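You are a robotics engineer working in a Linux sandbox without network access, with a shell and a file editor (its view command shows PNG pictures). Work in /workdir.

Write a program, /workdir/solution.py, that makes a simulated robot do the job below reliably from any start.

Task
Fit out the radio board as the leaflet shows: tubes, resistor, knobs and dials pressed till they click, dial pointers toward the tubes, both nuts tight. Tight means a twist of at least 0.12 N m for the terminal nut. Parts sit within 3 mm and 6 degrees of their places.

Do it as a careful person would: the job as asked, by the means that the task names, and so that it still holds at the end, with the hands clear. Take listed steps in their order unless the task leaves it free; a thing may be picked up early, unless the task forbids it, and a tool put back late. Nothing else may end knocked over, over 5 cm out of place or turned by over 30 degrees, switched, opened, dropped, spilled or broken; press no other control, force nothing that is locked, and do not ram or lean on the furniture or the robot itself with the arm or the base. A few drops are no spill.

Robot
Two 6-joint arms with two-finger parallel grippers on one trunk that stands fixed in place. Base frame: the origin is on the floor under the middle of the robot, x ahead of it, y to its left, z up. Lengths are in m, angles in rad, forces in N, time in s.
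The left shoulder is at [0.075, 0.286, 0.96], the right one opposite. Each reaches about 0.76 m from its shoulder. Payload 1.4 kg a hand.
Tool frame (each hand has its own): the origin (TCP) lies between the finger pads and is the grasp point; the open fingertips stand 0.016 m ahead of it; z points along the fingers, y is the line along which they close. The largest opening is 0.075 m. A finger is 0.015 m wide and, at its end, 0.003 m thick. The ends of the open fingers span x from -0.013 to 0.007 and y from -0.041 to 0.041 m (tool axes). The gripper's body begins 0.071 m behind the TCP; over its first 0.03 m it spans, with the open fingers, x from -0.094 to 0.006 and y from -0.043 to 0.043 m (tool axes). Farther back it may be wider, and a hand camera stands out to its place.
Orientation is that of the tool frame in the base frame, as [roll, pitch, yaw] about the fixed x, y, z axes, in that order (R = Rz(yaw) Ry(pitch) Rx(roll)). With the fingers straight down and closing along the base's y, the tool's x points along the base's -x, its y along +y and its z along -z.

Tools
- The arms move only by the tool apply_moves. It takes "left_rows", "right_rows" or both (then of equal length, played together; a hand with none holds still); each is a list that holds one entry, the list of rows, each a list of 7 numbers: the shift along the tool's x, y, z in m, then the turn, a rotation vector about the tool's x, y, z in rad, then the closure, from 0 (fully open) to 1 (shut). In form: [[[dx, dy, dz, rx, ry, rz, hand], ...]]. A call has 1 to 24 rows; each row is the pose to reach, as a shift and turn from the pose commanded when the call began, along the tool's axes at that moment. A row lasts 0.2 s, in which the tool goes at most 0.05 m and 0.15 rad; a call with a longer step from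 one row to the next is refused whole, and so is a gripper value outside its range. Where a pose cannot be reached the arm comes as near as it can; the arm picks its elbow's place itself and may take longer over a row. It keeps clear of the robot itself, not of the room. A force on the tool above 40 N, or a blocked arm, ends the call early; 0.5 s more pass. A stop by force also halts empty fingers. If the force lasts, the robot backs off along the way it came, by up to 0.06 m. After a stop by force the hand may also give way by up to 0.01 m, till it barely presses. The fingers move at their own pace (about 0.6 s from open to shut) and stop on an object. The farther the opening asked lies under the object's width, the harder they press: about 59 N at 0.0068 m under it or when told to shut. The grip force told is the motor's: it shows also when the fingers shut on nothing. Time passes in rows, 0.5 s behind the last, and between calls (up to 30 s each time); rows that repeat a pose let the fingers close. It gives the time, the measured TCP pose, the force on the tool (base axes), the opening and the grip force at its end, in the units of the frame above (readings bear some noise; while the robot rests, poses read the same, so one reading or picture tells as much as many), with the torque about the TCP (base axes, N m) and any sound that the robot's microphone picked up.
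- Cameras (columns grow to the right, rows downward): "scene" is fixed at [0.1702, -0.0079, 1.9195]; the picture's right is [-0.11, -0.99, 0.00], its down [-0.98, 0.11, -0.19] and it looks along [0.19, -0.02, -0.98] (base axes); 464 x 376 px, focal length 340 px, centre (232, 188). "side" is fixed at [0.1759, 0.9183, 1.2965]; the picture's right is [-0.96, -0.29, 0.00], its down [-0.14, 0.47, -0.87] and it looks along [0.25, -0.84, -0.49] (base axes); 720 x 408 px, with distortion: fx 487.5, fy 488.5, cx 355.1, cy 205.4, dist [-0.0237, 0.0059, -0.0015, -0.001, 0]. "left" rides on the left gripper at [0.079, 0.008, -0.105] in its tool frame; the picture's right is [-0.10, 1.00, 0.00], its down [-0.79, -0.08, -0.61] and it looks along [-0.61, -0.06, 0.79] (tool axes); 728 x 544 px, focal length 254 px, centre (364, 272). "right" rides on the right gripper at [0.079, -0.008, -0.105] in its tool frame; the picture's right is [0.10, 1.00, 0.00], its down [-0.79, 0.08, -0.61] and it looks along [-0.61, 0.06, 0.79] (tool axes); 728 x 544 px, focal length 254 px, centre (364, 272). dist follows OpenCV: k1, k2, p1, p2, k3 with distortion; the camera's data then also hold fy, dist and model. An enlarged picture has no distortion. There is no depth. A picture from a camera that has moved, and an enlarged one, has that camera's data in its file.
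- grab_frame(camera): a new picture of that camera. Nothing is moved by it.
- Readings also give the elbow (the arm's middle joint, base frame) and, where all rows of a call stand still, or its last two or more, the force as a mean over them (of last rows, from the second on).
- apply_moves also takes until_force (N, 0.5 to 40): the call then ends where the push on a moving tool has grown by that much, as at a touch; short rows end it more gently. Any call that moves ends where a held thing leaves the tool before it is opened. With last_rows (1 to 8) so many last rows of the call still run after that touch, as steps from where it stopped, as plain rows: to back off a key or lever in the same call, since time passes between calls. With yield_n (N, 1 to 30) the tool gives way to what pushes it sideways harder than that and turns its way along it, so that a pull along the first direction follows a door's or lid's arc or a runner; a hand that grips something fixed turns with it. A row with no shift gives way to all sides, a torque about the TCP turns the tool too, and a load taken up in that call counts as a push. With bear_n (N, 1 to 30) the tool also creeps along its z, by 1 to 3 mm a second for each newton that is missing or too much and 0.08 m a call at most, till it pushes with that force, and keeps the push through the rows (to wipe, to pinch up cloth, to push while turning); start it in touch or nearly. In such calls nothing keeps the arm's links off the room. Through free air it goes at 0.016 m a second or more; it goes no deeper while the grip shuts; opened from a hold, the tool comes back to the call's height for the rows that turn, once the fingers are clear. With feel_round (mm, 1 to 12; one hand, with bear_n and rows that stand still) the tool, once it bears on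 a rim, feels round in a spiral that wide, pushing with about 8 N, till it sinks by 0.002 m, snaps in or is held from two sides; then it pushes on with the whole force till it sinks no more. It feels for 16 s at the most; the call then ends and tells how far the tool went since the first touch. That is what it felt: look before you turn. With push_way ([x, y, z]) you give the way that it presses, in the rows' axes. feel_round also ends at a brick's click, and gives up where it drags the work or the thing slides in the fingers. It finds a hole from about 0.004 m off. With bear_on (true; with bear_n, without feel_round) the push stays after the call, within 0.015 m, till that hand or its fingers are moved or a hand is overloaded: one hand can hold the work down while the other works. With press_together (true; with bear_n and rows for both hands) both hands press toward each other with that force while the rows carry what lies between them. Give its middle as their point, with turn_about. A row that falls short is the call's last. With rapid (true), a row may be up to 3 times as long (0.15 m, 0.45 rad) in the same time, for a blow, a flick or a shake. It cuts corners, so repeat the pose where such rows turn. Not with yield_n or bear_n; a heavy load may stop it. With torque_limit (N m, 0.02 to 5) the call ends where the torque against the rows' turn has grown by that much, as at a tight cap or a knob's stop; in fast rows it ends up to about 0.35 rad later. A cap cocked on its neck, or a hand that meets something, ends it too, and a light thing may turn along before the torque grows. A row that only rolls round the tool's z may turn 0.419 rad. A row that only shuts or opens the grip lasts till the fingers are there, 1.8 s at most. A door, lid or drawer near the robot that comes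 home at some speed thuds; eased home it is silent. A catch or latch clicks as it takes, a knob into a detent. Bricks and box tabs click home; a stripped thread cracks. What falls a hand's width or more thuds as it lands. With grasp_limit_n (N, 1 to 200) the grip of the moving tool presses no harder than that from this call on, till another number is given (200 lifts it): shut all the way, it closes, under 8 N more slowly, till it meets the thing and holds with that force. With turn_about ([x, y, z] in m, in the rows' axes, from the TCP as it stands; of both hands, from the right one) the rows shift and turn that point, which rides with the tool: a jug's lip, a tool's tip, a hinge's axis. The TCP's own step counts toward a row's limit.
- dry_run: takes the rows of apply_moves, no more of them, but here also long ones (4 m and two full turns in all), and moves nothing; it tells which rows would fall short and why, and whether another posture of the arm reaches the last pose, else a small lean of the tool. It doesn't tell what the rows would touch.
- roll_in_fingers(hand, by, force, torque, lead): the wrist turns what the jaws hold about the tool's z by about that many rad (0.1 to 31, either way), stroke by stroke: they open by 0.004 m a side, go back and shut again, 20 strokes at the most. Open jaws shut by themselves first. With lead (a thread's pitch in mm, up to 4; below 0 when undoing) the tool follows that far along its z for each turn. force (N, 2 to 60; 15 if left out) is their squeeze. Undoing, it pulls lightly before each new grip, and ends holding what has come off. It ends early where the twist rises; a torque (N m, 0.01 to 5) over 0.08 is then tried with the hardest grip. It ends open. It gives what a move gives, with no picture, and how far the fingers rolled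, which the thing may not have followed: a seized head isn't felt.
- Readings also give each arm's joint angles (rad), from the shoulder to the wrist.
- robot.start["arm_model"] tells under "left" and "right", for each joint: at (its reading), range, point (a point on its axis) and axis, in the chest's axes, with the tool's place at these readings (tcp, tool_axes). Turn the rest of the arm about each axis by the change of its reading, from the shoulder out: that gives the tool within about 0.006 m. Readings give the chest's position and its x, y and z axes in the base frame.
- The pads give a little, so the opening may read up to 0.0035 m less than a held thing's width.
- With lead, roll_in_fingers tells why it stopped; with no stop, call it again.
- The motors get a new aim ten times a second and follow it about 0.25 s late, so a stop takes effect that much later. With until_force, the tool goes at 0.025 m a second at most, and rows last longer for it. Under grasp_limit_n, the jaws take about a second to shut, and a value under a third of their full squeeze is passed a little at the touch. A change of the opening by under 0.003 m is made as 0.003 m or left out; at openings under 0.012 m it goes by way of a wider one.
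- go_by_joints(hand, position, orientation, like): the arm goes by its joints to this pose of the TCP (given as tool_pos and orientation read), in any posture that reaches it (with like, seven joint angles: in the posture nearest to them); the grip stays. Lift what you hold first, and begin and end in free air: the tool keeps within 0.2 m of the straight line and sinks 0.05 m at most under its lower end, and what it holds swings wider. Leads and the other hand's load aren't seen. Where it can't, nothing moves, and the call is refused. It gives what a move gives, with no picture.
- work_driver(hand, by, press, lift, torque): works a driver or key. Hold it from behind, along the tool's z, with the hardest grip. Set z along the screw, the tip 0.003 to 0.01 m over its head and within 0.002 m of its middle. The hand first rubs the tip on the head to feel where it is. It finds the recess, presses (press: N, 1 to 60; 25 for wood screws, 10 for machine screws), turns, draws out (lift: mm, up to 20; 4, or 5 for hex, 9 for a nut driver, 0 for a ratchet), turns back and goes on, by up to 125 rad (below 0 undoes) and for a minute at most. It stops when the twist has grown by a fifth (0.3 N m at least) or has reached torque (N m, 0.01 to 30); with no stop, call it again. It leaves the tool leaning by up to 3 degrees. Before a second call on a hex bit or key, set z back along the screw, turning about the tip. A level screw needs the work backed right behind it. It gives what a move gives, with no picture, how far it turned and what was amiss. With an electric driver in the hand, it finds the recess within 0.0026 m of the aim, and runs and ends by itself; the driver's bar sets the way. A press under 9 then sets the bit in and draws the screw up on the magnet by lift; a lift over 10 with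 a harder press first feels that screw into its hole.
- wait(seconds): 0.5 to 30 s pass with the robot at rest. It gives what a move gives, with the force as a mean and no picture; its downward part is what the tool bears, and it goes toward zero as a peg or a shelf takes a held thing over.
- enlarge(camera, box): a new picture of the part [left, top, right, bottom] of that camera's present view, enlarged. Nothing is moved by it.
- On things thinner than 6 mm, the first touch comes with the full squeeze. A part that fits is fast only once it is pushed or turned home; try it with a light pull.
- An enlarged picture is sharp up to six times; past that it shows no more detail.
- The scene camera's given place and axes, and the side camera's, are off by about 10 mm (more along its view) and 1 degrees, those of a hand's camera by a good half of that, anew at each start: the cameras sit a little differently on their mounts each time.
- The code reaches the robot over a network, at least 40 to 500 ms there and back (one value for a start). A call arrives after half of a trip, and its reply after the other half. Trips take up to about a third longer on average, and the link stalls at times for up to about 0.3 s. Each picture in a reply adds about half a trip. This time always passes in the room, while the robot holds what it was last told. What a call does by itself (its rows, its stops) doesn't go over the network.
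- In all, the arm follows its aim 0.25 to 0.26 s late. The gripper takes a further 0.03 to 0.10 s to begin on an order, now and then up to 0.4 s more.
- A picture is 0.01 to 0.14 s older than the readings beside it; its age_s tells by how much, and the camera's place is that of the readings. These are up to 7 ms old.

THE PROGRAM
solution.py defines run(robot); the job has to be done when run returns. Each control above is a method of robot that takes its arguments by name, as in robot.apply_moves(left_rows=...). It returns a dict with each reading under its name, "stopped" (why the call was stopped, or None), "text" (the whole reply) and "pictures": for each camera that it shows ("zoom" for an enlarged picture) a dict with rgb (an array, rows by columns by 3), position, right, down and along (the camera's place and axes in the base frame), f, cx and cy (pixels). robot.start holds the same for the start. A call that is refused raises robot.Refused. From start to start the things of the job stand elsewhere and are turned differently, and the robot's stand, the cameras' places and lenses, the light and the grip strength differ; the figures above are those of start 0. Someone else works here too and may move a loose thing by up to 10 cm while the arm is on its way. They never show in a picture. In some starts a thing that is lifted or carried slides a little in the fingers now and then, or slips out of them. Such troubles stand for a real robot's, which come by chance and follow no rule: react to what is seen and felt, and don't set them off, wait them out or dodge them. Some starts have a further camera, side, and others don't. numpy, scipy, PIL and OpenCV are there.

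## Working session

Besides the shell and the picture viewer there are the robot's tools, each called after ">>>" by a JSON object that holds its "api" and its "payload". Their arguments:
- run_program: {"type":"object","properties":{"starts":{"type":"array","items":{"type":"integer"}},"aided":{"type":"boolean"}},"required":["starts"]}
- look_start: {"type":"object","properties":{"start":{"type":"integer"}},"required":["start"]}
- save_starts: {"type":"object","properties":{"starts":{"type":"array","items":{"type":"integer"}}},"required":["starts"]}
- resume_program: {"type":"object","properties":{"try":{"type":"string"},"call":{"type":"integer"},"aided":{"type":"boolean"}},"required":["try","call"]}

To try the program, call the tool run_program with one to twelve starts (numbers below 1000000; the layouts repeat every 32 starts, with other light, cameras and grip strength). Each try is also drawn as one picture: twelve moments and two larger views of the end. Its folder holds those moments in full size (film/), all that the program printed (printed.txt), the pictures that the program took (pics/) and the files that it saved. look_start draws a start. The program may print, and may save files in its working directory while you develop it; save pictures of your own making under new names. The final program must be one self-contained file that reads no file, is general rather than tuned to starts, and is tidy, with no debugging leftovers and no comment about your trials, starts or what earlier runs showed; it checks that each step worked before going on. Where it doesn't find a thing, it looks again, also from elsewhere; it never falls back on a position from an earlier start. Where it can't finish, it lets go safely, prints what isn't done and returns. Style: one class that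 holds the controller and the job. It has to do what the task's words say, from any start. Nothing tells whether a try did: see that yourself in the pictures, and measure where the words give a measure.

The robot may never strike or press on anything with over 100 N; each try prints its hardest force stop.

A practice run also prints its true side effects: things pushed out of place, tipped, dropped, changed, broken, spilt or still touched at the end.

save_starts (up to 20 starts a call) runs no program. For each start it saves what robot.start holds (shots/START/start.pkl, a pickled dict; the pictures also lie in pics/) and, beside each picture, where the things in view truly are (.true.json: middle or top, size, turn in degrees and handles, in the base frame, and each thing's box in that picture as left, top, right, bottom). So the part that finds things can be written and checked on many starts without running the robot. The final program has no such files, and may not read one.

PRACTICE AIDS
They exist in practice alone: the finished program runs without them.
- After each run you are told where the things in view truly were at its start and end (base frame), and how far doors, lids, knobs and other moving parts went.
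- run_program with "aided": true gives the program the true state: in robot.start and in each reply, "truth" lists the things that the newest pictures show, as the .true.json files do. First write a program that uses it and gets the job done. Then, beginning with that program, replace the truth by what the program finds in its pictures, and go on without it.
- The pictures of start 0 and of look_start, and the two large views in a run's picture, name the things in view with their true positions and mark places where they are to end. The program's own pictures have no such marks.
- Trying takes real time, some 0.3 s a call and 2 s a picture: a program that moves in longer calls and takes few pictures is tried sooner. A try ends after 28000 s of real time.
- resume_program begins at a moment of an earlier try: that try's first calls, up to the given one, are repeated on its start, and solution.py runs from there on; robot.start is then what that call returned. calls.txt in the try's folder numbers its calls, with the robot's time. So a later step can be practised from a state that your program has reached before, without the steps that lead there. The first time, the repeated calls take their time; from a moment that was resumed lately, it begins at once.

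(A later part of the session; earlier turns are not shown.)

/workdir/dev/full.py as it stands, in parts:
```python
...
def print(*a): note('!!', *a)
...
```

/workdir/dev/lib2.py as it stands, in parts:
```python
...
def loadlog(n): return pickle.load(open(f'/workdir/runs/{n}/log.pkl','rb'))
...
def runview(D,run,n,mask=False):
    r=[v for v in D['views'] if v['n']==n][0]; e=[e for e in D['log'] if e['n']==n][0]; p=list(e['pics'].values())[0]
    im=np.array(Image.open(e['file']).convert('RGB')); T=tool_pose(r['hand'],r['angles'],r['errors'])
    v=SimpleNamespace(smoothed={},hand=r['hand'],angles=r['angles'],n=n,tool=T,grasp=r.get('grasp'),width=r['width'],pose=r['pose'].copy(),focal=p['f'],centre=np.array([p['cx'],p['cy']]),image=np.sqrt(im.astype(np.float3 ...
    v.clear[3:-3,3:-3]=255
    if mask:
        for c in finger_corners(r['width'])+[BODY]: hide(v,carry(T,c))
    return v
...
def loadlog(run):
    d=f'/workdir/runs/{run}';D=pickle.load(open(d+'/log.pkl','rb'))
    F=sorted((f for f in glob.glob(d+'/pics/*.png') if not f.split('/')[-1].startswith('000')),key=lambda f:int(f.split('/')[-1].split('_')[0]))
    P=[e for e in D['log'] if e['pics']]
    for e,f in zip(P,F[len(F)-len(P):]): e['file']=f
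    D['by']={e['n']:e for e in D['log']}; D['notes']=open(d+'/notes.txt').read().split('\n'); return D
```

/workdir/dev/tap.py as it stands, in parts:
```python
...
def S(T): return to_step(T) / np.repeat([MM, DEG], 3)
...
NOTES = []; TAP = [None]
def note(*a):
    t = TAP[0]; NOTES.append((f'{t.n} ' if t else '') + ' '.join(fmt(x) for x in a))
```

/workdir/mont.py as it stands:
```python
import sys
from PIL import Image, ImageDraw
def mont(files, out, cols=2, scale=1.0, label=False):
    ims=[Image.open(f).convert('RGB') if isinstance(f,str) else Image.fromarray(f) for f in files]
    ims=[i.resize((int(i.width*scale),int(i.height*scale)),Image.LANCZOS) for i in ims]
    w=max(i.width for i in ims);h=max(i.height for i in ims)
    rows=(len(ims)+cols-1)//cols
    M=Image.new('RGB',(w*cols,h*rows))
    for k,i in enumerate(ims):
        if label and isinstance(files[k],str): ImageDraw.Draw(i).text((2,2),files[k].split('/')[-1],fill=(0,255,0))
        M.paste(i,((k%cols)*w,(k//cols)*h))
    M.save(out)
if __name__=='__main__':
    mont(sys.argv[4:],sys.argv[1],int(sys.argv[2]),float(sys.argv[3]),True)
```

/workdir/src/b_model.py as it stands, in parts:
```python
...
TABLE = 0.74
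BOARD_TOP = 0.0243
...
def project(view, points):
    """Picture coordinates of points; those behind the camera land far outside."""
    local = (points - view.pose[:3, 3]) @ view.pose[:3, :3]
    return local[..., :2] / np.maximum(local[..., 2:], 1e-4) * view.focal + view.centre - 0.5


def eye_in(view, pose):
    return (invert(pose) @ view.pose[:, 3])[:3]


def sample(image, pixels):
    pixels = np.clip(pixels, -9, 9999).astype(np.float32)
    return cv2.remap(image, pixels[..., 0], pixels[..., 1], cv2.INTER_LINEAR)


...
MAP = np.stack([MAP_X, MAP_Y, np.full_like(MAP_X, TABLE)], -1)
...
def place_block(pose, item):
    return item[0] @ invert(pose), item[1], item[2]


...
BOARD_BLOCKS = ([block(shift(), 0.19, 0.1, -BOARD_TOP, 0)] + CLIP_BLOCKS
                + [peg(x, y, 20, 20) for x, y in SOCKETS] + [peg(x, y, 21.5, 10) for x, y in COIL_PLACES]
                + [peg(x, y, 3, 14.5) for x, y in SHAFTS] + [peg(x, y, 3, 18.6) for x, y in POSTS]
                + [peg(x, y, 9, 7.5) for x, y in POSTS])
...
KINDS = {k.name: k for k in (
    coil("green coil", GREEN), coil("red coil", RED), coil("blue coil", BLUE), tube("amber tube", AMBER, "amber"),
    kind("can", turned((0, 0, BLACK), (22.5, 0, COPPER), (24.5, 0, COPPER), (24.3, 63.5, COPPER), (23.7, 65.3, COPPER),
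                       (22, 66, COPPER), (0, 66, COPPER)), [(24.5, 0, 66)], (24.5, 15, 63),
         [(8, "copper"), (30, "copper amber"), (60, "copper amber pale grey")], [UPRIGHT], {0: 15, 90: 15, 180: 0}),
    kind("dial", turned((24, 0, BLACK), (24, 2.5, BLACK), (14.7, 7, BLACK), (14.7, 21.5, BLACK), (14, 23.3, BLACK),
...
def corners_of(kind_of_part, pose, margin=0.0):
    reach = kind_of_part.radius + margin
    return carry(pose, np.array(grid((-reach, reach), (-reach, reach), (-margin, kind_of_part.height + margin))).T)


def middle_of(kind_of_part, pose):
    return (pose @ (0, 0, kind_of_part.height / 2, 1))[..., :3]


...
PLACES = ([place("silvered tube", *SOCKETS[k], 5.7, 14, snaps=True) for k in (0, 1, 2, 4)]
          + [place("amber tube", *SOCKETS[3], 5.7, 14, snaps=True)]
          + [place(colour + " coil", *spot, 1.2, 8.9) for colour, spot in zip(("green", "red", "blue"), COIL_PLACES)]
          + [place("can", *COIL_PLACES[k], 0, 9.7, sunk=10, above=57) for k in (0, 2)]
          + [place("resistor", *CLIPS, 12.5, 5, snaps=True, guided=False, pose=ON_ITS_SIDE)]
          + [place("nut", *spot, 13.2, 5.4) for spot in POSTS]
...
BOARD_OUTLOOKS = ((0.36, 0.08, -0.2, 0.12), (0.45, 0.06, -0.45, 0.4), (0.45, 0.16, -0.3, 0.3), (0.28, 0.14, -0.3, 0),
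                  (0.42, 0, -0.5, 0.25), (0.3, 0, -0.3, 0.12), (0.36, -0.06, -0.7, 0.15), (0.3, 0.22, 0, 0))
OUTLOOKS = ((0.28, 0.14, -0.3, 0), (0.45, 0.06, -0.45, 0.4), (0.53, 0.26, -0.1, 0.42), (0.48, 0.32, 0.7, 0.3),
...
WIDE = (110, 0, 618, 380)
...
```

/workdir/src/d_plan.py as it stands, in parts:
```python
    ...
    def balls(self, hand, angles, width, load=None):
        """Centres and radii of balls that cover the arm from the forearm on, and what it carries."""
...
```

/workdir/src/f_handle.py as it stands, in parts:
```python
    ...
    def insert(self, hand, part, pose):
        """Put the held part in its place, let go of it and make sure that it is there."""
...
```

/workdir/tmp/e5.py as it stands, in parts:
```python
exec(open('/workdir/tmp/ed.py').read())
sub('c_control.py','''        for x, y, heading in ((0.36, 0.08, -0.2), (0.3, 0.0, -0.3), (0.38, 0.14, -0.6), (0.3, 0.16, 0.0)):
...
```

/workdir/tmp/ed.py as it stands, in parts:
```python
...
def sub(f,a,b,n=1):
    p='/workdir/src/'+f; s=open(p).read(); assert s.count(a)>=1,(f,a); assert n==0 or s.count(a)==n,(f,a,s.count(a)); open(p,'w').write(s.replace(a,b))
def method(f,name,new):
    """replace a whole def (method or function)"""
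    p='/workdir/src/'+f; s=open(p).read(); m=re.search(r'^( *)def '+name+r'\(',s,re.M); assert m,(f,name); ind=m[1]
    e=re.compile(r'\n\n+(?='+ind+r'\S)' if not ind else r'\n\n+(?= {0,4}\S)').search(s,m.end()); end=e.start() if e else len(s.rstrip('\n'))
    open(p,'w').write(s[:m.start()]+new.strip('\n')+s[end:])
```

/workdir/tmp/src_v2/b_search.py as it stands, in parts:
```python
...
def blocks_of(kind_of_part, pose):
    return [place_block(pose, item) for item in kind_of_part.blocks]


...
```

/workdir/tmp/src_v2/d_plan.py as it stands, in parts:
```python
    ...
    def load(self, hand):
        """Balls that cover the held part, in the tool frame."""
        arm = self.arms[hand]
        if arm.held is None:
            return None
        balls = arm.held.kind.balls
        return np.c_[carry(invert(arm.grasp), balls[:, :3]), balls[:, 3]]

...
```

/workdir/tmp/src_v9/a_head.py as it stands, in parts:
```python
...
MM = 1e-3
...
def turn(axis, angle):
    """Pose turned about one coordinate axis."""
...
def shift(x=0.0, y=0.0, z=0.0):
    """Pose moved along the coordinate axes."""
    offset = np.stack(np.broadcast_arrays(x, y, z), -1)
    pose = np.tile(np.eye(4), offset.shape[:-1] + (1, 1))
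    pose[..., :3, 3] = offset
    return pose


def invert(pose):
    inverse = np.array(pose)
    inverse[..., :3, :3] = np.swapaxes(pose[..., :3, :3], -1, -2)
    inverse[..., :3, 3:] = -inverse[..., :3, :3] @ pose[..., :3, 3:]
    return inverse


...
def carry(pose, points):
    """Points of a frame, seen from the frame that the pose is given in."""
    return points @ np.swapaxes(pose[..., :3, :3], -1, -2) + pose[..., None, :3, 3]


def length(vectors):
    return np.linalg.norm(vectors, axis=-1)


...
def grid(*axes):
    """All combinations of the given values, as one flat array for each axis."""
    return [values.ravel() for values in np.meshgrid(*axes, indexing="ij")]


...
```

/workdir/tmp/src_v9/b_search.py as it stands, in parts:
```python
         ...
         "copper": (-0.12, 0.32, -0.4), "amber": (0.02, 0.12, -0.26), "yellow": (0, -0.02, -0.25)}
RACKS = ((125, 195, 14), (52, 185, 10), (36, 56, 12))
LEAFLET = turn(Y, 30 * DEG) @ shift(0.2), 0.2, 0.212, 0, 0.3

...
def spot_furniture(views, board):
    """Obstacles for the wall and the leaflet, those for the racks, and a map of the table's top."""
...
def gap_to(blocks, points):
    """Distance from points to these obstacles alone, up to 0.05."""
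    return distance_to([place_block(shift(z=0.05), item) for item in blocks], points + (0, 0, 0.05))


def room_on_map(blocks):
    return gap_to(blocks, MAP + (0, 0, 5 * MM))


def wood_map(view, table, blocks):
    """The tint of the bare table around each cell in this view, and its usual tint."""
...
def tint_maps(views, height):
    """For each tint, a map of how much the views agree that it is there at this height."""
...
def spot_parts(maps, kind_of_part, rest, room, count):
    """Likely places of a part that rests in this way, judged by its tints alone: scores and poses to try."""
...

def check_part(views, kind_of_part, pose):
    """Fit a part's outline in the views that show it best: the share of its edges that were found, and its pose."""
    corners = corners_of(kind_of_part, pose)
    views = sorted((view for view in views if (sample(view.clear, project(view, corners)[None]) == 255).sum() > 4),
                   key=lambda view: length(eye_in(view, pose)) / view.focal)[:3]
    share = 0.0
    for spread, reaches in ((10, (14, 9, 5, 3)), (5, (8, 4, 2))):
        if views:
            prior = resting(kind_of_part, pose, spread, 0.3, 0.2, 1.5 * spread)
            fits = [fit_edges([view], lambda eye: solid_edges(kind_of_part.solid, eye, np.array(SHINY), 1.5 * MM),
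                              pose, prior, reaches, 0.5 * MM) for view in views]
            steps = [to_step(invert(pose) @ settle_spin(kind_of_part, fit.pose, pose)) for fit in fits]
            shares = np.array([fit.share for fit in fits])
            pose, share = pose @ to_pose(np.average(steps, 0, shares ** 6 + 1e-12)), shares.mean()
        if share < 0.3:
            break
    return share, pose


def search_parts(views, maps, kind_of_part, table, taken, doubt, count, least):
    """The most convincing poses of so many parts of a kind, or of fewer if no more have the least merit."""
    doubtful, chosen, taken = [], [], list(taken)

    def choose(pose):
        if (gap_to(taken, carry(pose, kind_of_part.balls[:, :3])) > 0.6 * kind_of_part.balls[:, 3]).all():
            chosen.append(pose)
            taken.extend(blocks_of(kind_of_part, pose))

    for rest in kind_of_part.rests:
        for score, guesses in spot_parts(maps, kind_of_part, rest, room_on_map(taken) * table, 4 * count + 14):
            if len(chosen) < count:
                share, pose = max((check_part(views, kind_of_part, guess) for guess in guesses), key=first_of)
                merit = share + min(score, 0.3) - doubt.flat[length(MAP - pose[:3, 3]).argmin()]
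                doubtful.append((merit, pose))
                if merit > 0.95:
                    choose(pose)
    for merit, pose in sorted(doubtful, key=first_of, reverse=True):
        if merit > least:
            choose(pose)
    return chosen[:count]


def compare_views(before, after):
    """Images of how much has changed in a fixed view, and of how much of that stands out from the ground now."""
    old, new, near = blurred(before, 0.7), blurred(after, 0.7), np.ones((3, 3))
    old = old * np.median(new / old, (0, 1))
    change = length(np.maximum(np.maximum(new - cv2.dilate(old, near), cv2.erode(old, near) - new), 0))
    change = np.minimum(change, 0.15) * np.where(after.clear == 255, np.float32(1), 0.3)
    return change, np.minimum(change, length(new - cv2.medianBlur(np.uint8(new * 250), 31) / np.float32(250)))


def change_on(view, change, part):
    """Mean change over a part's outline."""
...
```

```bash
cd /workdir && sed -i 's/(0.36, -0.06, -0.7, 0.15)/(0.38, 0.14, -0.6, 0.12)/' src/b_model.py && cat > tmp/x5.py <<'E'
exec(open('/workdir/dev/lib2.py').read())
run=sys.argv[1]; D=loadlog(run)
wide=[v for v in D['views'] if D['by'][v['n']]['kw'].get('box')==list(WIDE)][:14]
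print([v['n'] for v in wide])
E
python tmp/x5.py 034_start131; python dev/vw.py 3 0.62 034_start131:43,45,47,49,51,53; python dev/nts.py 034_start131 265 480 'held|board|align|  see|press|probe|sight|cpu' | cut -c1-150 | head -50
```

```text
[43, 45, 47, 49, 51, 53, 55, 58, 60, 62, 64, 66, 68, 70]
265 watch ()
265 == 3 (silvered tube) t 528.50
267 examine left (0.00 0.34) 1.00 [12.8 1.1 -0.1] -0.99
269 examine left (0.39 0.37) 1.00 [0.7 0.2 -0.0] 1.00
271 watch ()
271 arrivals ([300.0 600.0 740.0] [380.0 100.0 740.0])
277 identify [300.0 600.0 740.0] 0.27 ([275.1 639.1 756.6] 85.89)
285 identify [380.0 100.0 740.0] 0.48 ([380.9 98.2 822.1] 134.42)
292 identify [284.7 659.7 740.0] 0.42 ([289.6 659.7 756.6] 85.78)
301 identify [380.9 98.2 822.1] 0.44 ([386.4 100.7 820.4] 132.49)
308 identify [386.4 100.7 820.4] 0.46 ([387.6 110.9 823.5] 7.74)
314 found silvered tube ([415.7 697.8 785.0])
316 examine left (0.38) 1.00 [-9.5 0.8 -0.0] 1.00
318 examine left (0.32) 1.00 [-1.3 -7.0 0.0] 1.00
325 identify [415.7 697.8 785.0] 0.32 ([424.3 674.9 759.2] 85.89)
354 found silvered tube ([284.8 659.9 758.2])
357 examine left (0.37 0.43) 1.00 [-12.2 14.3 -0.0] -0.99
359 examine left (0.39 0.46) 1.00 [-0.5 -1.7 -0.0] -0.96
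361 examine left (0.40 0.40) 1.00 [-9.3 3.5 -0.0] 1.00
367 identify [284.8 659.9 758.2] 0.41 ([283.5 662.1 758.1] 86.27)
396 found silvered tube ([282.8 651.2 758.2])
399 examine left (0.44 0.34) 1.00 [1.1 12.7 -0.2] 0.96
401 examine left (0.44 0.37) 1.00 [5.2 10.5 -0.2] 0.98
407 identify [282.8 651.2 758.2] 0.45 ([275.1 664.6 756.4] 85.77)
413 identify [275.1 664.6 756.4] 0.40 ([274.2 673.2 757.1] 85.84)
442 found silvered tube ([284.1 659.7 758.2])
445 examine left (0.45 0.42) 1.00 [-7.2 4.8 -0.0] 1.00
447 examine left (0.45 0.39) 1.00 [1.3 4.6 -0.0] 1.00
453 identify [284.1 659.7 758.2] 0.38 ([273.1 674.3 758.3] 85.92)
453 !! silvered tube: it is not to be found
455 watch ()
455 arrivals ([475.0 310.0 740.0] [387.5 -65.0 740.0] [497.5 -685.0 740.0])
461 identify [475.0 310.0 740.0] 0.72 ([458.5 335.2 791.5] 0.12)
463 examine left (0.72) 1.00 [-0.5 1.3 -0.3] 1.00
463 plan l:(1834 0.00) r:(0 99.00) direct (0.00 left)
463 grasp left lean 36 to 52 cam 36 tilt 0
471 gripped 36.70
473 destination 0.00
473 insert lean 36 to -47 cam 36 tilt -1
```

View /workdir/tmp/m.png

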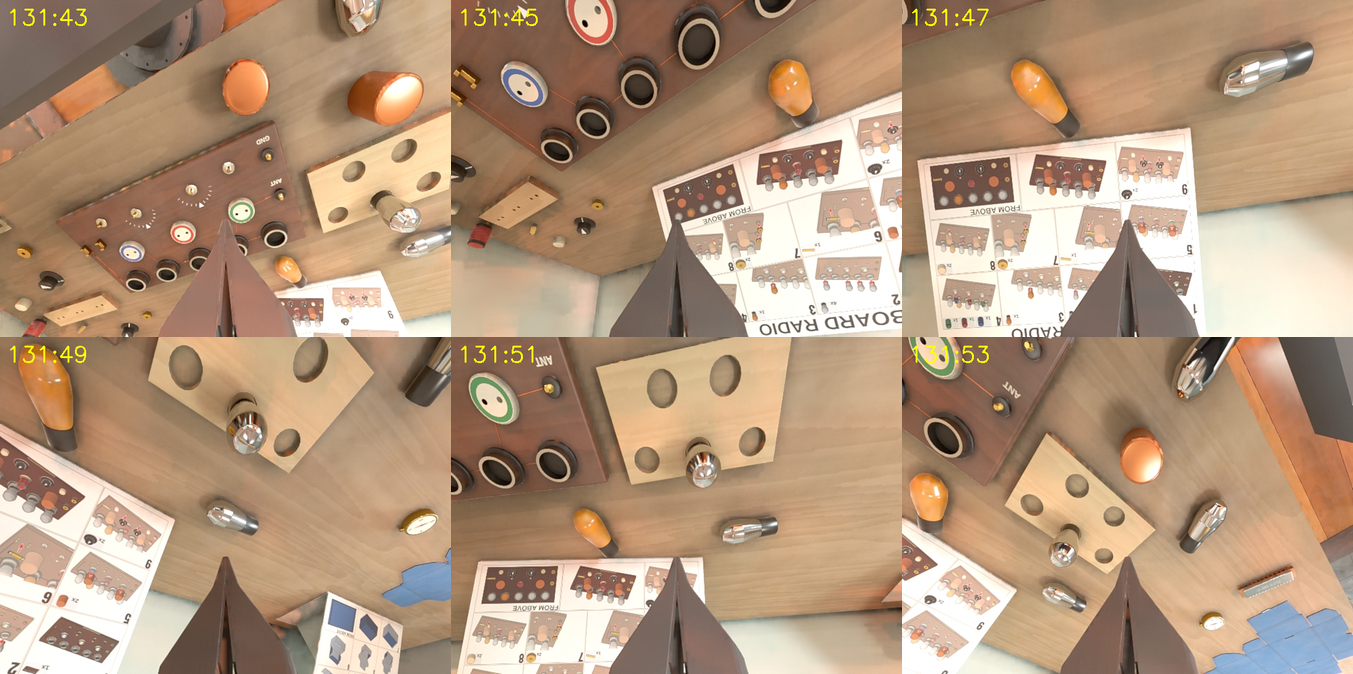

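```bash
cd /workdir && cat > tmp/x6.py <<'E'
import glob,json,re,numpy as np
def truth(k):
    T={}
    for f in glob.glob(f'/workdir/shots/{k}/**/*.true.json',recursive=True):
        t=json.load(open(f)); t=t if isinstance(t,list) else t.get('things',t)
        for x in t:
            if 'centre' in x: T[(x['name'],tuple(x['centre']))]=x
    return list(T.values())
if __name__=='__main__':
    print(sorted({x['name'] for k in range(20) for x in truth(k)}))
    for d in sorted(glob.glob('/workdir/runs/03[134]_start*')):
        k=int(d.split('start')[1])%32; T=truth(k); L=open(d+'/notes.txt').read().split('\n'); F=[l for l in L if ' found ' in l][:10]; out=[]
        for l in F:
            name=l.split(' found ')[1].split(' (')[0]
            for p in re.findall(r'\[(.*?)\]',l):
                p=np.array(p.split(),float)/1e3; key=name.split()[-1]
                C=[x for x in T if key in x['name'] and 'rack' not in x['name']]
                if not C: continue
                e=min((np.array(x['centre'])-p for x in C),key=np.linalg.norm)
                if np.linalg.norm(e[:2])>.03 or abs(e[2])>.012: out.append(f'{name} {(p*1e3).round()} {(e*1e3).round()}')
        print(d[-3:],k,*[o for o in out if not o.startswith('nut')],sep=' | ')
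E
python tmp/x6.py
```

```text
['amber detector tube', 'blue coil', 'copper shield can', 'green coil', 'radio board', 'red coil', 'rheostat knob', 'silvered amplifier tube', 'terminal nut', 'tuning dial']
t64 | 0
t67 | 3
t69 | 5
t70 | 6
t71 | 7
t72 | 8
t75 | 11
t77 | 13
t79 | 15
t80 | 16
t81 | 17
t82 | 18
100 | 4
101 | 5
103 | 7
104 | 8
107 | 11
109 | 13
111 | 15
112 | 16
113 | 17
t97 | 1
t98 | 2
t99 | 3 | silvered tube [203. 314. 785.] [ -1.  -8. -28.]
128 | 0
131 | 3 | silvered tube [202. 316. 790.] [  1. -10. -33.] | silvered tube [285. 660. 758.] [  25. -195.   -0.]
134 | 6
137 | 9
138 | 10
139 | 11
140 | 12
141 | 13
142 | 14
144 | 16
146 | 18
147 | 19
```

```bash
cd /workdir && cat > tmp/x7.py <<'E'
exec(open('/workdir/dev/lib2.py').read())
sys.path.insert(0,'/workdir/tmp'); from x6 import truth
import time
def setup(run):
    D=loadlog(run); x,y,yaw=D['board'][0]; B=shift(x,y,TABLE+BOARD_TOP)@turn(Z,yaw)
    W=[v['n'] for v in D['views'] if D['by'][v['n']]['kw'].get('box')==list(WIDE)]; n0=int([l for l in D['notes'] if ' found ' in l][0].split()[0])
    views=[runview(D,run,n,True) for n in W if n<=n0]
    walls,racks,table=spot_furniture(views,B); fixed=walls+[place_block(B,BOARD_BLOCKS[0])]
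    for view in views: view.wood, view.usual = wood_map(view, table, fixed + racks)
    maps = {height * MM: tint_maps(views, height * MM) for height in (7, 17, 35, 60)}
    return D,B,views,fixed,racks,table,maps
if __name__=='__main__':
    run=sys.argv[1]; D,B,views,fixed,racks,table,maps=setup(run); K=KINDS['silvered tube']
    print([(S(invert(r[0]))[[0,1,5]].round(),r[1]) for r in racks]); print([x['centre'] for x in truth(int(run.split('start')[1])%32) if 'silv' in x['name']])
    for k,rest in enumerate(K.rests):
        for score,guesses in spot_parts(maps,K,rest,room_on_map(fixed)*table,30):
            share,pose=max((check_part(views,K,g) for g in guesses),key=first_of)
            if share>.33 or length(pose[:2,3]-(.463,.328))<.05: print(k,'%.2f %.2f'%(score,share),(middle_of(K,pose)*1e3).round())
    for rest in K.rests[1:]:
        for dx,dy in ((0,0),(.01,0),(0,.01),(-.01,-.01),(.015,.0)):
            t=time.time(); share,pose=check_part(views,K,shift(.463+dx,.328+dy,TABLE)@rest); print(share.round(2),pose[:3,3].round(3),round(time.time()-t,2))
E
python tmp/x7.py 034_start131
```

```text
[(array([428., 335.,   3.]), array([0.06, 0.1 , 0.01])), (array([ 505., -333.,    0.]), array([0.03, 0.09, 0.01])), (array([ 255., -295.,    0.]), array([0.02, 0.03, 0.01]))]
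[[0.589, 0.403, 0.758], [0.463, 0.328, 0.79], [0.31, 0.465, 0.758], [0.202, 0.306, 0.757]]
0 0.38 0.44 [595. 420. 758.]
0 0.31 0.46 [285. 660. 758.]
0 0.30 0.79 [302. 471. 758.]
0 0.28 0.36 [ 642. -290.  758.]
0 0.28 0.43 [580. 435. 758.]
0 0.22 0.36 [589. 387. 758.]
0 0.22 0.34 [246. 668. 758.]
0 0.21 0.43 [325. 477. 758.]
0 0.19 0.38 [635. 191. 758.]
0 0.19 0.36 [219. 319. 758.]
0 0.16 0.38 [278. 473. 758.]
1 0.40 0.46 [ 391. -314.  785.]
1 0.36 0.43 [202. 317. 785.]
1 0.18 0.41 [215. 320. 785.]
1 0.16 0.37 [479. 353. 785.]
1 0.16 0.35 [278. 463. 785.]
2 0.40 0.40 [ 390. -313.  790.]
2 0.36 0.45 [202. 316. 790.]
2 0.18 0.41 [217. 321. 790.]
2 0.17 0.36 [477. 352. 790.]
0.65 [0.46 0.34 0.74] 0.09
0.64 [0.46 0.34 0.74] 0.09
0.64 [0.46 0.34 0.74] 0.09
0.64 [0.46 0.34 0.74] 0.09
0.65 [0.46 0.34 0.74] 0.09
0.64 [0.46 0.34 0.74] 0.09
0.39 [0.47 0.34 0.74] 0.09
0.64 [0.46 0.34 0.74] 0.09
0.64 [0.46 0.34 0.74] 0.09
0.39 [0.47 0.34 0.74] 0.09
```

```bash
cd /workdir && cat > tmp/e6.py <<'E'
exec(open('/workdir/tmp/ed.py').read())
method('b_search.py','search_parts','''
def search_parts(views, maps, kind_of_part, table, taken, doubt, count, least):
    """The most convincing poses of so many parts of a kind, or of fewer if no more have the least merit."""
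    leads, chosen, taken = [], [], list(taken)

    def is_wanted(pose):
        room = gap_to(taken, carry(pose, kind_of_part.balls[:, :3]))
        return len(chosen) < count and (room > 0.6 * kind_of_part.balls[:, 3]).all()

    def choose(merit, pose, needed):
        if merit > needed and is_wanted(pose):
            chosen.append(pose)
            taken.extend(blocks_of(kind_of_part, pose))

    def judge(score, guesses):
        share, pose = max((check_part(views, kind_of_part, guess) for guess in guesses), key=first_of)
        leads.append((share + min(score, 0.3) - doubt.flat[length(MAP - pose[:3, 3]).argmin()], score, pose))
        choose(leads[-1][0], pose, 0.95)

    for rest in kind_of_part.rests:
        for score, guesses in spot_parts(maps, kind_of_part, rest, room_on_map(taken) * table, 4 * count + 14):
            if len(chosen) < count:
                judge(score, guesses)
    # Tints alone can miss a shiny part by its whole width, so the best leads left are tried all round.
    for _, score, pose in [lead for lead in sorted(leads, key=first_of, reverse=True) if is_wanted(lead[2])][:16]:
        middle = shift(*middle_of(kind_of_part, pose))
        if is_wanted(pose):
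            judge(score, middle @ AROUND @ invert(middle) @ pose)
    for merit, _, pose in sorted(leads, key=first_of, reverse=True):
        choose(merit, pose, least)
        note('   lead', kind_of_part.name, merit, middle_of(kind_of_part, pose) * 1e3, any(pose is c for c in chosen), is_wanted(pose))
    return chosen
''')
sub('b_search.py','''LEAFLET = turn''','''AROUND = np.array([turn(Z, 2.4 * k) @ shift(6.5 * MM * k ** 0.5) @ turn(Z, np.pi * k + 0.3 * (k % 3 - 1) - 2.4 * k)
                   for k in range(1, 13)])
LEAFLET = turn''')
E
python tmp/e6.py; cat > tmp/x8.py <<'E'
exec(open('/workdir/tmp/x7.py').read().split("if __name__")[0])
for run in sys.argv[1:]:
    D,B,views,fixed,racks,table,maps=setup(run); T=truth(int(run.split('start')[1])%32); taken=list(fixed); out=[]; t0=time.process_time()
    doubt=0.15 * np.clip(length(MAP - B[:3, 3]) / 0.1 - 5.2, 0, 1.5)
    for name,K in KINDS.items():
        NOTES.clear(); count=sum(p.kind is K for p in PLACES); P=search_parts(views,maps,K,table,taken,doubt,count,.4)
        C=[x for x in T if name.split()[-1] in x['name'] and (len(name.split())<2 or name.split()[0] in x['name'])]
        for p in P:
            taken+=blocks_of(K,p); m=middle_of(K,p)
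            if C and len(C)>=count:
                e=min((np.array(x['centre'])-m for x in C),key=np.linalg.norm)
                if np.linalg.norm(e[:2])>.03 or abs(e[2])>.012: out.append(f'BAD {name} {(m*1e3).round()} {(e*1e3).round()}')
        L=[n.split() for n in NOTES]; good=[float(l[-6]) for l in L if l[-2]=='True']
        rest=[float(l[-6]) for l in L if l[-2]=='False' and min(length(np.array([x.strip('[]') for x in l[-5:-3]],float)/1e3-middle_of(K,p)[:2]) for p in P)>.045]
        if len(P)<count or min(good)<.95: out.append(f'{name[:6]} {min(good,default=0):.2f}/{max(rest,default=0):.2f}')
    print(run[-3:],'%.0fs'%(time.process_time()-t0),*out,sep=' | ',flush=True)
E
R=$(ls -d runs/03[134]_start* | sed 's/runs\///' | grep -v 141); (OMP_NUM_THREADS=1 timeout 570 python tmp/x8.py $(echo "$R" | sed -n '1~2p' | tac) > tmp/o1 2>&1 &  OMP_NUM_THREADS=1 timeout 570 python tmp/x8.py $(echo "$R" | sed -n '2~2p' | tac) > tmp/o2 2>&1; wait); cat tmp/o1 tmp/o2
```

```text
147 | 6s
144 | 40s | silver 0.93/0.65 | resist 0.89/0.48
140 | 40s | resist 0.66/0.46
138 | 17s | resist 0.86/0.62
134 | 26s | silver 0.84/0.57
128 | 31s
t98 | 17s | resist 0.94/0.68
113 | 40s | silver 0.94/0.59
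111 | 14s | resist 0.91/0.39
107 | 37s | silver 0.90/0.60 | resist 0.93/0.70
103 | 56s | BAD amber tube [309. 386. 758.] [ -97. -354.    0.] | amber  0.91/0.88 | BAD silvered tube [ 381. -365.  785.] [174. 533. -27.] | silver 0.51/0.54 | BAD knob [ 237. -341.  750.] [  33. -150.    0.] | knob 0.69/0.69
100 | 16s
t81 | 33s | silver 0.87/0.56
t79 | 13s | resist 0.94/0.37
t75 | 23s | resist 0.82/0.68
t71 | 27s | silver 0.87/0.58
t69 | 15s | resist 0.83/0.50
146 | 39s | silver 0.91/0.59 | resist 0.81/0.50
142 | 32s
139 | 37s | silver 0.94/0.64 | resist 0.75/0.68
137 | 13s
131 | 21s | silver 0.81/0.60
t99 | 23s | BAD silvered tube [203. 314. 785.] [ -1.  -8. -28.] | silver 0.83/0.67
t97 | 40s | silver 0.91/0.64 | resist 0.91/0.46
112 | 34s | silver 0.88/0.62 | resist 0.85/0.49
109 | 6s
104 | 33s | silver 0.86/0.66
101 | 16s | resist 0.90/0.59
t82 | 16s | resist 0.94/0.61
t80 | 36s | silver 0.93/0.55 | resist 0.78/0.55
t77 | 43s | silver 0.94/0.69
t72 | 30s | silver 0.81/0.66
t70 | 39s | silver 0.88/0.59 | resist 0.83/0.54
```

```bash
cd /workdir && cat > tmp/e7.py <<'E'
exec(open('/workdir/tmp/ed.py').read())
method('b_search.py','search_parts','''
def search_parts(views, maps, kind_of_part, table, taken, doubt, count, least):
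    """The most convincing poses of so many parts of a kind, or of fewer if no more have the least merit."""
    leads, chosen, taken = [], [], list(taken)

    def is_wanted(pose):
        room = gap_to(taken, carry(pose, kind_of_part.balls[:, :3]))
        return len(chosen) < count and (room > 0.6 * kind_of_part.balls[:, 3]).all()

    def choose(needed):
        for merit, _, pose in sorted(leads, key=first_of, reverse=True):
            if merit > needed and is_wanted(pose):
                chosen.append(pose)
                taken.extend(blocks_of(kind_of_part, pose))

    def judge(score, guesses):
        share, pose = max((check_part(views, kind_of_part, guess) for guess in guesses), key=first_of)
        leads.append((share + min(score, 0.3) - doubt.flat[length(MAP - pose[:3, 3]).argmin()], score, pose))
        choose(0.95)

    for rest in kind_of_part.rests:
        for score, guesses in spot_parts(maps, kind_of_part, rest, room_on_map(taken) * table, 4 * count + 14):
            if len(chosen) < count:
                judge(score, guesses)
    choose(0.8)
    # Tints alone can miss a shiny part by its whole width, so the best leads left are tried all round.
    for _, score, pose in [lead for lead in sorted(leads, key=first_of, reverse=True) if is_wanted(lead[2])][:16]:
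        middle = shift(*middle_of(kind_of_part, pose))
        if is_wanted(pose):
            judge(score, middle @ AROUND @ invert(middle) @ pose)
    choose(least)
    return chosen
''')
E
python tmp/e7.py; cat > tmp/x9.py <<'E'
exec(open('/workdir/tmp/x7.py').read().split("if __name__")[0])
for run in sys.argv[1:]:
    D,B,views,fixed,racks,table,maps=setup(run); T=truth(int(run.split('start')[1])%32); out=[]
    for name in ('amber tube',):
        K=KINDS[name]; c=np.array([x for x in T if name.split()[0] in x['name']][0]['centre']); L=[]
        for rest in K.rests:
            for score,guesses in spot_parts(maps,K,rest,room_on_map(fixed)*table,18):
                share,pose=max((check_part(views,K,g) for g in guesses),key=first_of); L.append((share+min(score,.3),share,score,length((middle_of(K,pose)-c)[:2])<.04))
        good=max((l for l in L if l[3]),default=(0,0,0)); bad=sorted((l for l in L if not l[3]),reverse=True)[:2]
        out.append('true %.2f %.2f'%good[1:3]+''.join('  false %.2f %.2f'%l[1:3] for l in bad)+'  maxfalse score %.2f'%max(l[2] for l in L if not l[3]))
    print(run[-3:],*out,sep=' | ',flush=True)
E
R=$(ls -d runs/03[134]_start* | sed 's/runs\///' | grep -v 141); (OMP_NUM_THREADS=1 timeout 570 python tmp/x9.py $(echo "$R" | sed -n '1~2p' | tac) > tmp/o1 2>&1 &  OMP_NUM_THREADS=1 timeout 570 python tmp/x9.py $(echo "$R" | sed -n '2~2p' | tac) > tmp/o2 2>&1; wait); cat tmp/o1 tmp/o2
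```

```text
147 | true 0.83 0.37  false 0.40 0.14  false 0.30 0.23  maxfalse score 0.23
144 | true 0.87 0.42  false 0.55 0.12  false 0.53 0.12  maxfalse score 0.14
140 | true 0.80 0.31  false 0.44 0.06  false 0.43 0.06  maxfalse score 0.16
138 | true 0.87 0.39  false 0.39 0.13  false 0.37 0.13  maxfalse score 0.17
134 | true 0.83 0.32  false 0.59 0.06  false 0.55 0.06  maxfalse score 0.14
128 | true 0.84 0.37  false 0.38 0.12  false 0.43 0.07  maxfalse score 0.13
t98 | true 0.84 0.36  false 0.45 0.11  false 0.53 0.02  maxfalse score 0.16
113 | true 0.89 0.35  false 0.48 0.05  false 0.48 0.05  maxfalse score 0.14
111 | true 0.82 0.27  false 0.51 0.06  false 0.52 0.04  maxfalse score 0.15
107 | true 0.86 0.38  false 0.38 0.13  false 0.35 0.11  maxfalse score 0.16
103 | true 0.76 0.11  false 0.75 0.12  false 0.35 0.13  maxfalse score 0.15
100 | true 0.80 0.35  false 0.28 0.26  false 0.35 0.15  maxfalse score 0.26
t81 | true 0.83 0.39  false 0.43 0.08  false 0.42 0.09  maxfalse score 0.15
t79 | true 0.80 0.30  false 0.41 0.09  false 0.40 0.09  maxfalse score 0.14
t75 | true 0.84 0.43  false 0.39 0.11  false 0.38 0.11  maxfalse score 0.17
t71 | true 0.86 0.33  false 0.47 0.04  false 0.47 0.04  maxfalse score 0.13
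t69 | true 0.81 0.30  false 0.49 0.05  false 0.37 0.16  maxfalse score 0.16
t64 | true 0.80 0.35  false 0.51 0.03  false 0.51 0.03  maxfalse score 0.14
146 | true 0.75 0.25  false 0.39 0.16  false 0.48 0.05  maxfalse score 0.17
142 | true 0.81 0.35  false 0.36 0.20  false 0.39 0.13  maxfalse score 0.20
139 | true 0.81 0.45  false 0.36 0.15  false 0.36 0.11  maxfalse score 0.17
137 | true 0.74 0.21  false 0.67 0.12  false 0.56 0.12  maxfalse score 0.14
131 | true 0.82 0.35  false 0.66 0.12  false 0.46 0.12  maxfalse score 0.16
t99 | true 0.83 0.38  false 0.52 0.11  false 0.51 0.10  maxfalse score 0.15
t97 | true 0.76 0.28  false 0.53 0.05  false 0.39 0.15  maxfalse score 0.15
112 | true 0.77 0.41  false 0.55 0.10  false 0.50 0.10  maxfalse score 0.14
109 | true 0.87 0.34  false 0.52 0.13  false 0.45 0.13  maxfalse score 0.16
104 | true 0.84 0.23  false 0.41 0.11  false 0.39 0.13  maxfalse score 0.15
101 | true 0.81 0.30  false 0.47 0.05  false 0.35 0.16  maxfalse score 0.16
t82 | true 0.82 0.28  false 0.44 0.13  false 0.39 0.16  maxfalse score 0.16
t80 | true 0.77 0.37  false 0.56 0.13  false 0.52 0.13  maxfalse score 0.17
t77 | true 0.87 0.30  false 0.43 0.12  false 0.42 0.13  maxfalse score 0.13
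t72 | true 0.85 0.16  false 0.40 0.13  false 0.39 0.13  maxfalse score 0.14
t70 | true 0.79 0.23  false 0.56 0.03  false 0.55 0.02  maxfalse score 0.13
t67 | true 0.73 0.31  false 0.73 0.13  false 0.43 0.16  maxfalse score 0.16
```

```bash
cd /workdir && cat > tmp/x10.py <<'E'
exec(open('/workdir/tmp/x7.py').read().split("if __name__")[0])
res=[]
for run in sys.argv[2:]:
    D,B,views,fixed,racks,table,maps=setup(run); T=truth(int(run.split('start')[1])%32); taken=list(fixed)
    doubt=0.15 * np.clip(length(MAP - B[:3, 3]) / 0.1 - 5.2, 0, 1.5)
    for name,K in KINDS.items():
        count=sum(p.kind is K for p in PLACES); P=search_parts(views,maps,K,table,taken,doubt,count,.4)
        for p in P:
            taken+=blocks_of(K,p); m=middle_of(K,p); true=min(T,key=lambda x:length(np.array(x['centre'])-m))
            res.append((run,name,p,true['name'],length(np.array(true['centre'])-m)))
pickle.dump(res,open(sys.argv[1],'wb'))
E
R=$(ls -d runs/03[134]_start* | sed 's/runs\///' | grep -v 141); (OMP_NUM_THREADS=1 timeout 570 python tmp/x10.py tmp/sv0.pkl $(echo "$R" | sed -n '1~2p' | tac) > tmp/o1 2>&1 &  OMP_NUM_THREADS=1 timeout 570 python tmp/x10.py tmp/sv1.pkl $(echo "$R" | sed -n '2~2p' | tac) > tmp/o2 2>&1; wait); cat tmp/o1 tmp/o2
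cat > tmp/x11.py <<'E'
exec(open('/workdir/dev/lib2.py').read())
R=pickle.load(open('tmp/sv0.pkl','rb'))+pickle.load(open('tmp/sv1.pkl','rb'))
print([(r[0][-3:],r[1],r[3],round(r[4],3)) for r in R if r[1].split()[0] not in r[3] and r[1] not in('resistor','nut')])
for run in sorted({r[0] for r in R}):
    D=loadlog(run); W=[v['n'] for v in D['views'] if D['by'][v['n']]['kw'].get('box')==list(WIDE)][:14]; views=[runview(D,run,n,True) for n in W]; out=[]
    for r in R:
        if r[0]==run and 'tube' in r[1]:
            K=KINDS[r[1]]; pose=r[2]; corners=corners_of(K,pose)
            V=sorted((v for v in views if (sample(v.clear, project(v, corners)[None]) == 255).sum() > 4),key=lambda v: length(eye_in(v, pose)) / v.focal)[:3]
            pts=np.array(grid(np.linspace(-10,10,5),np.linspace(-10,10,5),np.linspace(45,75,7))).T*MM
            h=[np.median(np.log(sample(v.image,project(v,carry(pose,pts))[None])[0])@np.array([1,0,-1])) for v in V]
            out.append(r[1][0]+' '+'/'.join('%.2f'%x for x in h))
    print(run[-3:],*out,sep='  ')
E
python tmp/x11.py
```

```text
[]
t64  a 0.61/0.62/0.65  s 0.08/0.08/0.07  s 0.07/0.10/0.09  s nan/0.02/0.01  s 0.00/0.03/0.00
t67  a 1.08/1.04/1.01  s 0.18/0.18/0.20  s 0.15/0.16  s 0.09  s 0.20/0.20/0.15
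t69  a 0.81/0.97/0.72  s 0.18/0.17/0.15  s 0.14/0.17/0.14  s 0.16/0.17/nan  s 0.20/0.19/0.18
t70  a 0.58/0.82/0.65  s 0.19/0.25/0.18  s 0.15/0.15  s 0.16/0.16/0.16  s 0.20/0.22/0.18
t71  a 0.63/0.70/nan  s 0.11/0.18/0.18  s 0.12/0.12/0.12  s 0.14/0.11/0.12  s 0.15/0.12
t72  a 0.36/0.36/0.41  s 0.23/0.22/0.18  s 0.16/0.13/0.14  s 0.24/0.21/0.24  s 0.21/0.24/0.15
t75  a 0.96/0.97/0.95  s 0.18/0.19/0.18  s 0.12/0.11  s 0.18/0.16/0.16  s 0.14/0.15/0.16
t77  a 0.89/0.92/0.97  s 0.25/0.25/0.26  s 0.24/0.24/0.23  s 0.18/0.20/0.18  s 0.28/0.24/0.24
t79  a 0.95/0.97/0.90  s 0.17/0.17/0.18  s 0.17/0.15/0.15  s 0.21/0.21/0.22  s 0.15/0.14/0.12
t80  a 0.86/0.88/0.86  s 0.06/0.04/0.04  s 0.10/0.07/0.07  s 0.09/0.09/0.08  s 0.11/0.03/0.12
t81  a 0.76/0.70  s 0.11/0.11/0.10  s 0.10/0.13/0.14  s 0.08/0.09/0.11  s 0.09/0.09/0.07
t82  a 1.01/1.06/1.01  s 0.15/0.16/0.14  s 0.13/0.16/0.16  s nan/0.11/0.13  s 0.19/0.18/0.15
100  a 1.01/0.95/1.07  s 0.25/0.25/0.25  s 0.23/0.24/0.25  s 0.21/0.22/0.22  s 0.22/0.28/0.20
101  a 1.03/0.86/0.90  s 0.19/0.18/0.18  s 0.15/0.20/0.13  s 0.14/0.15/0.15  s 0.16/0.14/0.17
103  a 0.26/0.44  s 0.15/0.16/nan  s 0.11/0.09  s 0.16/0.27/0.28  s 0.10/0.06/0.08
104  a 0.43/0.47/0.51  s 0.04/0.04/0.01  s 0.03/0.03/0.01  s 0.03/0.03/0.06  s 0.06/0.06/0.06
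107  a 0.94/1.01/1.00  s 0.10/0.09  s 0.12/0.13/0.15  s 0.18/0.18/0.19  s 0.19/0.19/0.18
109  a 0.74/0.79/0.87  s 0.20/0.20/0.19  s 0.15/0.19/0.15  s 0.15/0.16/0.15  s 0.26/0.18/0.17
111  a 0.95/1.00/0.92  s 0.17/0.17/0.14  s 0.07/0.10/0.08  s 0.16/0.12/0.14  s 0.19/0.18/0.19
112  a 0.91/0.87/0.91  s 0.12/0.11/nan  s 0.08/0.09/0.12  s 0.11/0.12/0.08  s 0.08/0.10
113  a 0.97/0.87  s 0.09/0.08/0.10  s 0.10/0.10/0.22  s 0.06/0.11/0.13  s 0.06/0.06/0.04
t97  a 0.63/0.68/0.63  s 0.07/0.11/0.16  s 0.15/0.18/0.10  s 0.13/0.12/0.11  s 0.12/0.11/0.12
t98  a 0.94/1.02/0.97  s 0.21/0.23/0.22  s 0.27/0.27/0.29  s nan/0.21/0.19  s 0.13/0.12/0.14
t99  a 0.96/0.81/0.85  s 0.11/0.11/0.14  s 0.10/0.10  s nan/0.06  s 0.23/0.17/0.16
128  a 0.75/0.78/0.84  s 0.13/0.18/0.16  s 0.09/0.07/0.10  s 0.13/0.19/0.16  s nan/0.09/0.09
131  a 0.87/0.76/0.74  s 0.15/0.14  s 0.11/0.13/0.16  s 0.11  s 0.26/0.20/0.22
134  a 0.72/0.68/0.74  s 0.17/0.17/0.15  s 0.14/0.14  s 0.14/0.11/0.12  s 0.15/0.16/0.15
137  a 0.98/0.66/0.86  s 0.10/0.08/0.09  s 0.30/0.29/0.42  s 0.21/0.19/0.16  s 0.21/0.18/0.26
138  a 1.21/1.18/1.15  s 0.13/0.14/0.14  s 0.15/0.14/0.15  s 0.11/0.12/0.12  s 0.12/0.12/0.11
139  a 0.90/0.93/0.81  s 0.08/0.08  s 0.14/0.14/0.14  s 0.14/0.14/0.15  s 0.10/0.11/0.13
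140  a 0.80/0.76/0.79  s 0.15/0.17/0.20  s 0.17/0.17/0.09  s 0.11/0.11/0.12  s 0.16/0.18/0.15
142  a 0.66/0.64/0.65  s 0.10/0.10/0.15  s 0.12/0.10/0.10  s 0.06/0.06/0.07  s nan/0.10/0.09
144  a 0.86/0.83/0.90  s 0.12/0.08/0.08  s 0.04/0.05  s 0.19/0.14/0.17  s 0.17/0.16/0.12
146  a 0.86/0.86/0.88  s 0.17/0.18/0.14  s 0.16/0.16/0.17  s 0.13/0.13/0.14  s 0.21/0.21/0.17
147  a 0.81/0.81/0.75  s 0.09/0.09/0.03  s nan/0.09/0.08  s 0.05/0.06/0.06  s 0.06/0.06/0.06/workdir/tmp/x11.py:11: RuntimeWarning: divide by zero encountered in log
  h=[np.median(np.log(sample(v.image,project(v,carry(pose,pts))[None])[0])@np.array([1,0,-1])) for v in V]
/workdir/tmp/x11.py:11: RuntimeWarning: invalid value encountered in matmul
  h=[np.median(np.log(sample(v.image,project(v,carry(pose,pts))[None])[0])@np.array([1,0,-1])) for v in V]
```

```bash
cd /workdir && cat > tmp/e8.py <<'E'
exec(open('/workdir/tmp/ed.py').read())
sub('b_search.py','''def check_part(views, kind_of_part, pose):
    """Fit a part's outline in the views that show it best: the share of its edges that were found, and its pose."""
    corners = corners_of(kind_of_part, pose)
    views = sorted((view for view in views if (sample(view.clear, project(view, corners)[None]) == 255).sum() > 4),
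                   key=lambda view: length(eye_in(view, pose)) / view.focal)[:3]
    share = 0.0
''','''def best_views(views, kind_of_part, pose):
    corners = corners_of(kind_of_part, pose)
    return sorted((view for view in views if (sample(view.clear, project(view, corners)[None]) == 255).sum() > 4),
                  key=lambda view: length(eye_in(view, pose)) / view.focal)[:3]


def off_colour(views, kind_of_part, pose):
    """By how much a tube's glass is too warm or too cold in colour for its kind; their shapes are all alike."""
    views = best_views(views, kind_of_part, pose)
    if not views or kind_of_part.name not in WARMTH:
        return 0.0
    colours = np.hstack([sample(view.image, project(view, carry(pose, GLASS))[None]) for view in views])
    warmth = np.median(np.log(colours + 1e-3) @ (1, 0, -1))
    return min(abs(warmth - np.clip(warmth, *WARMTH[kind_of_part.name])), 0.3)


def check_part(views, kind_of_part, pose):
    """Fit a part's outline in the views that show it best: the share of its edges that were found, and its pose."""
    views, share = best_views(views, kind_of_part, pose), 0.0
''')
sub('b_search.py','''        leads.append((share + min(score, 0.3) - doubt.flat[length(MAP - pose[:3, 3]).argmin()], score, pose))
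''','''        against = doubt.flat[length(MAP - pose[:3, 3]).argmin()] + off_colour(views, kind_of_part, pose)
        leads.append((share + min(score, 0.3) - against, score, pose))
''')
sub('b_search.py','''RACKS = (''','''WARMTH = {"amber tube": (0.42, 2), "silvered tube": (-1, 0.3)}
GLASS = np.array(grid(np.linspace(-10, 10, 5), np.linspace(-10, 10, 5), np.linspace(45, 75, 7))).T * MM
RACKS = (''')
E
python tmp/e8.py; R=$(ls -d runs/03[134]_start* | sed 's/runs\///' | grep -v 141); (OMP_NUM_THREADS=1 timeout 570 python tmp/x10.py tmp/sv0.pkl $(echo "$R" | sed -n '1~2p' | tac) > tmp/o1 2>&1 &  OMP_NUM_THREADS=1 timeout 570 python tmp/x10.py tmp/sv1.pkl $(echo "$R" | sed -n '2~2p' | tac) > tmp/o2 2>&1; wait); cat tmp/o1 tmp/o2; python - <<'E'
import pickle
R=pickle.load(open('/workdir/tmp/sv0.pkl','rb'))+pickle.load(open('/workdir/tmp/sv1.pkl','rb'))
print(len(R),35*17,[(r[0][-3:],r[1],r[3],round(r[4],3)) for r in R if (r[1].split()[0] not in r[3] and r[1].split()[-1] not in r[3] or r[4]>.022) and r[1] not in('resistor','nut')])
E
```

```text
595 595 [('t99', 'silvered tube', 'silvered amplifier tube', np.float64(0.029))]
```

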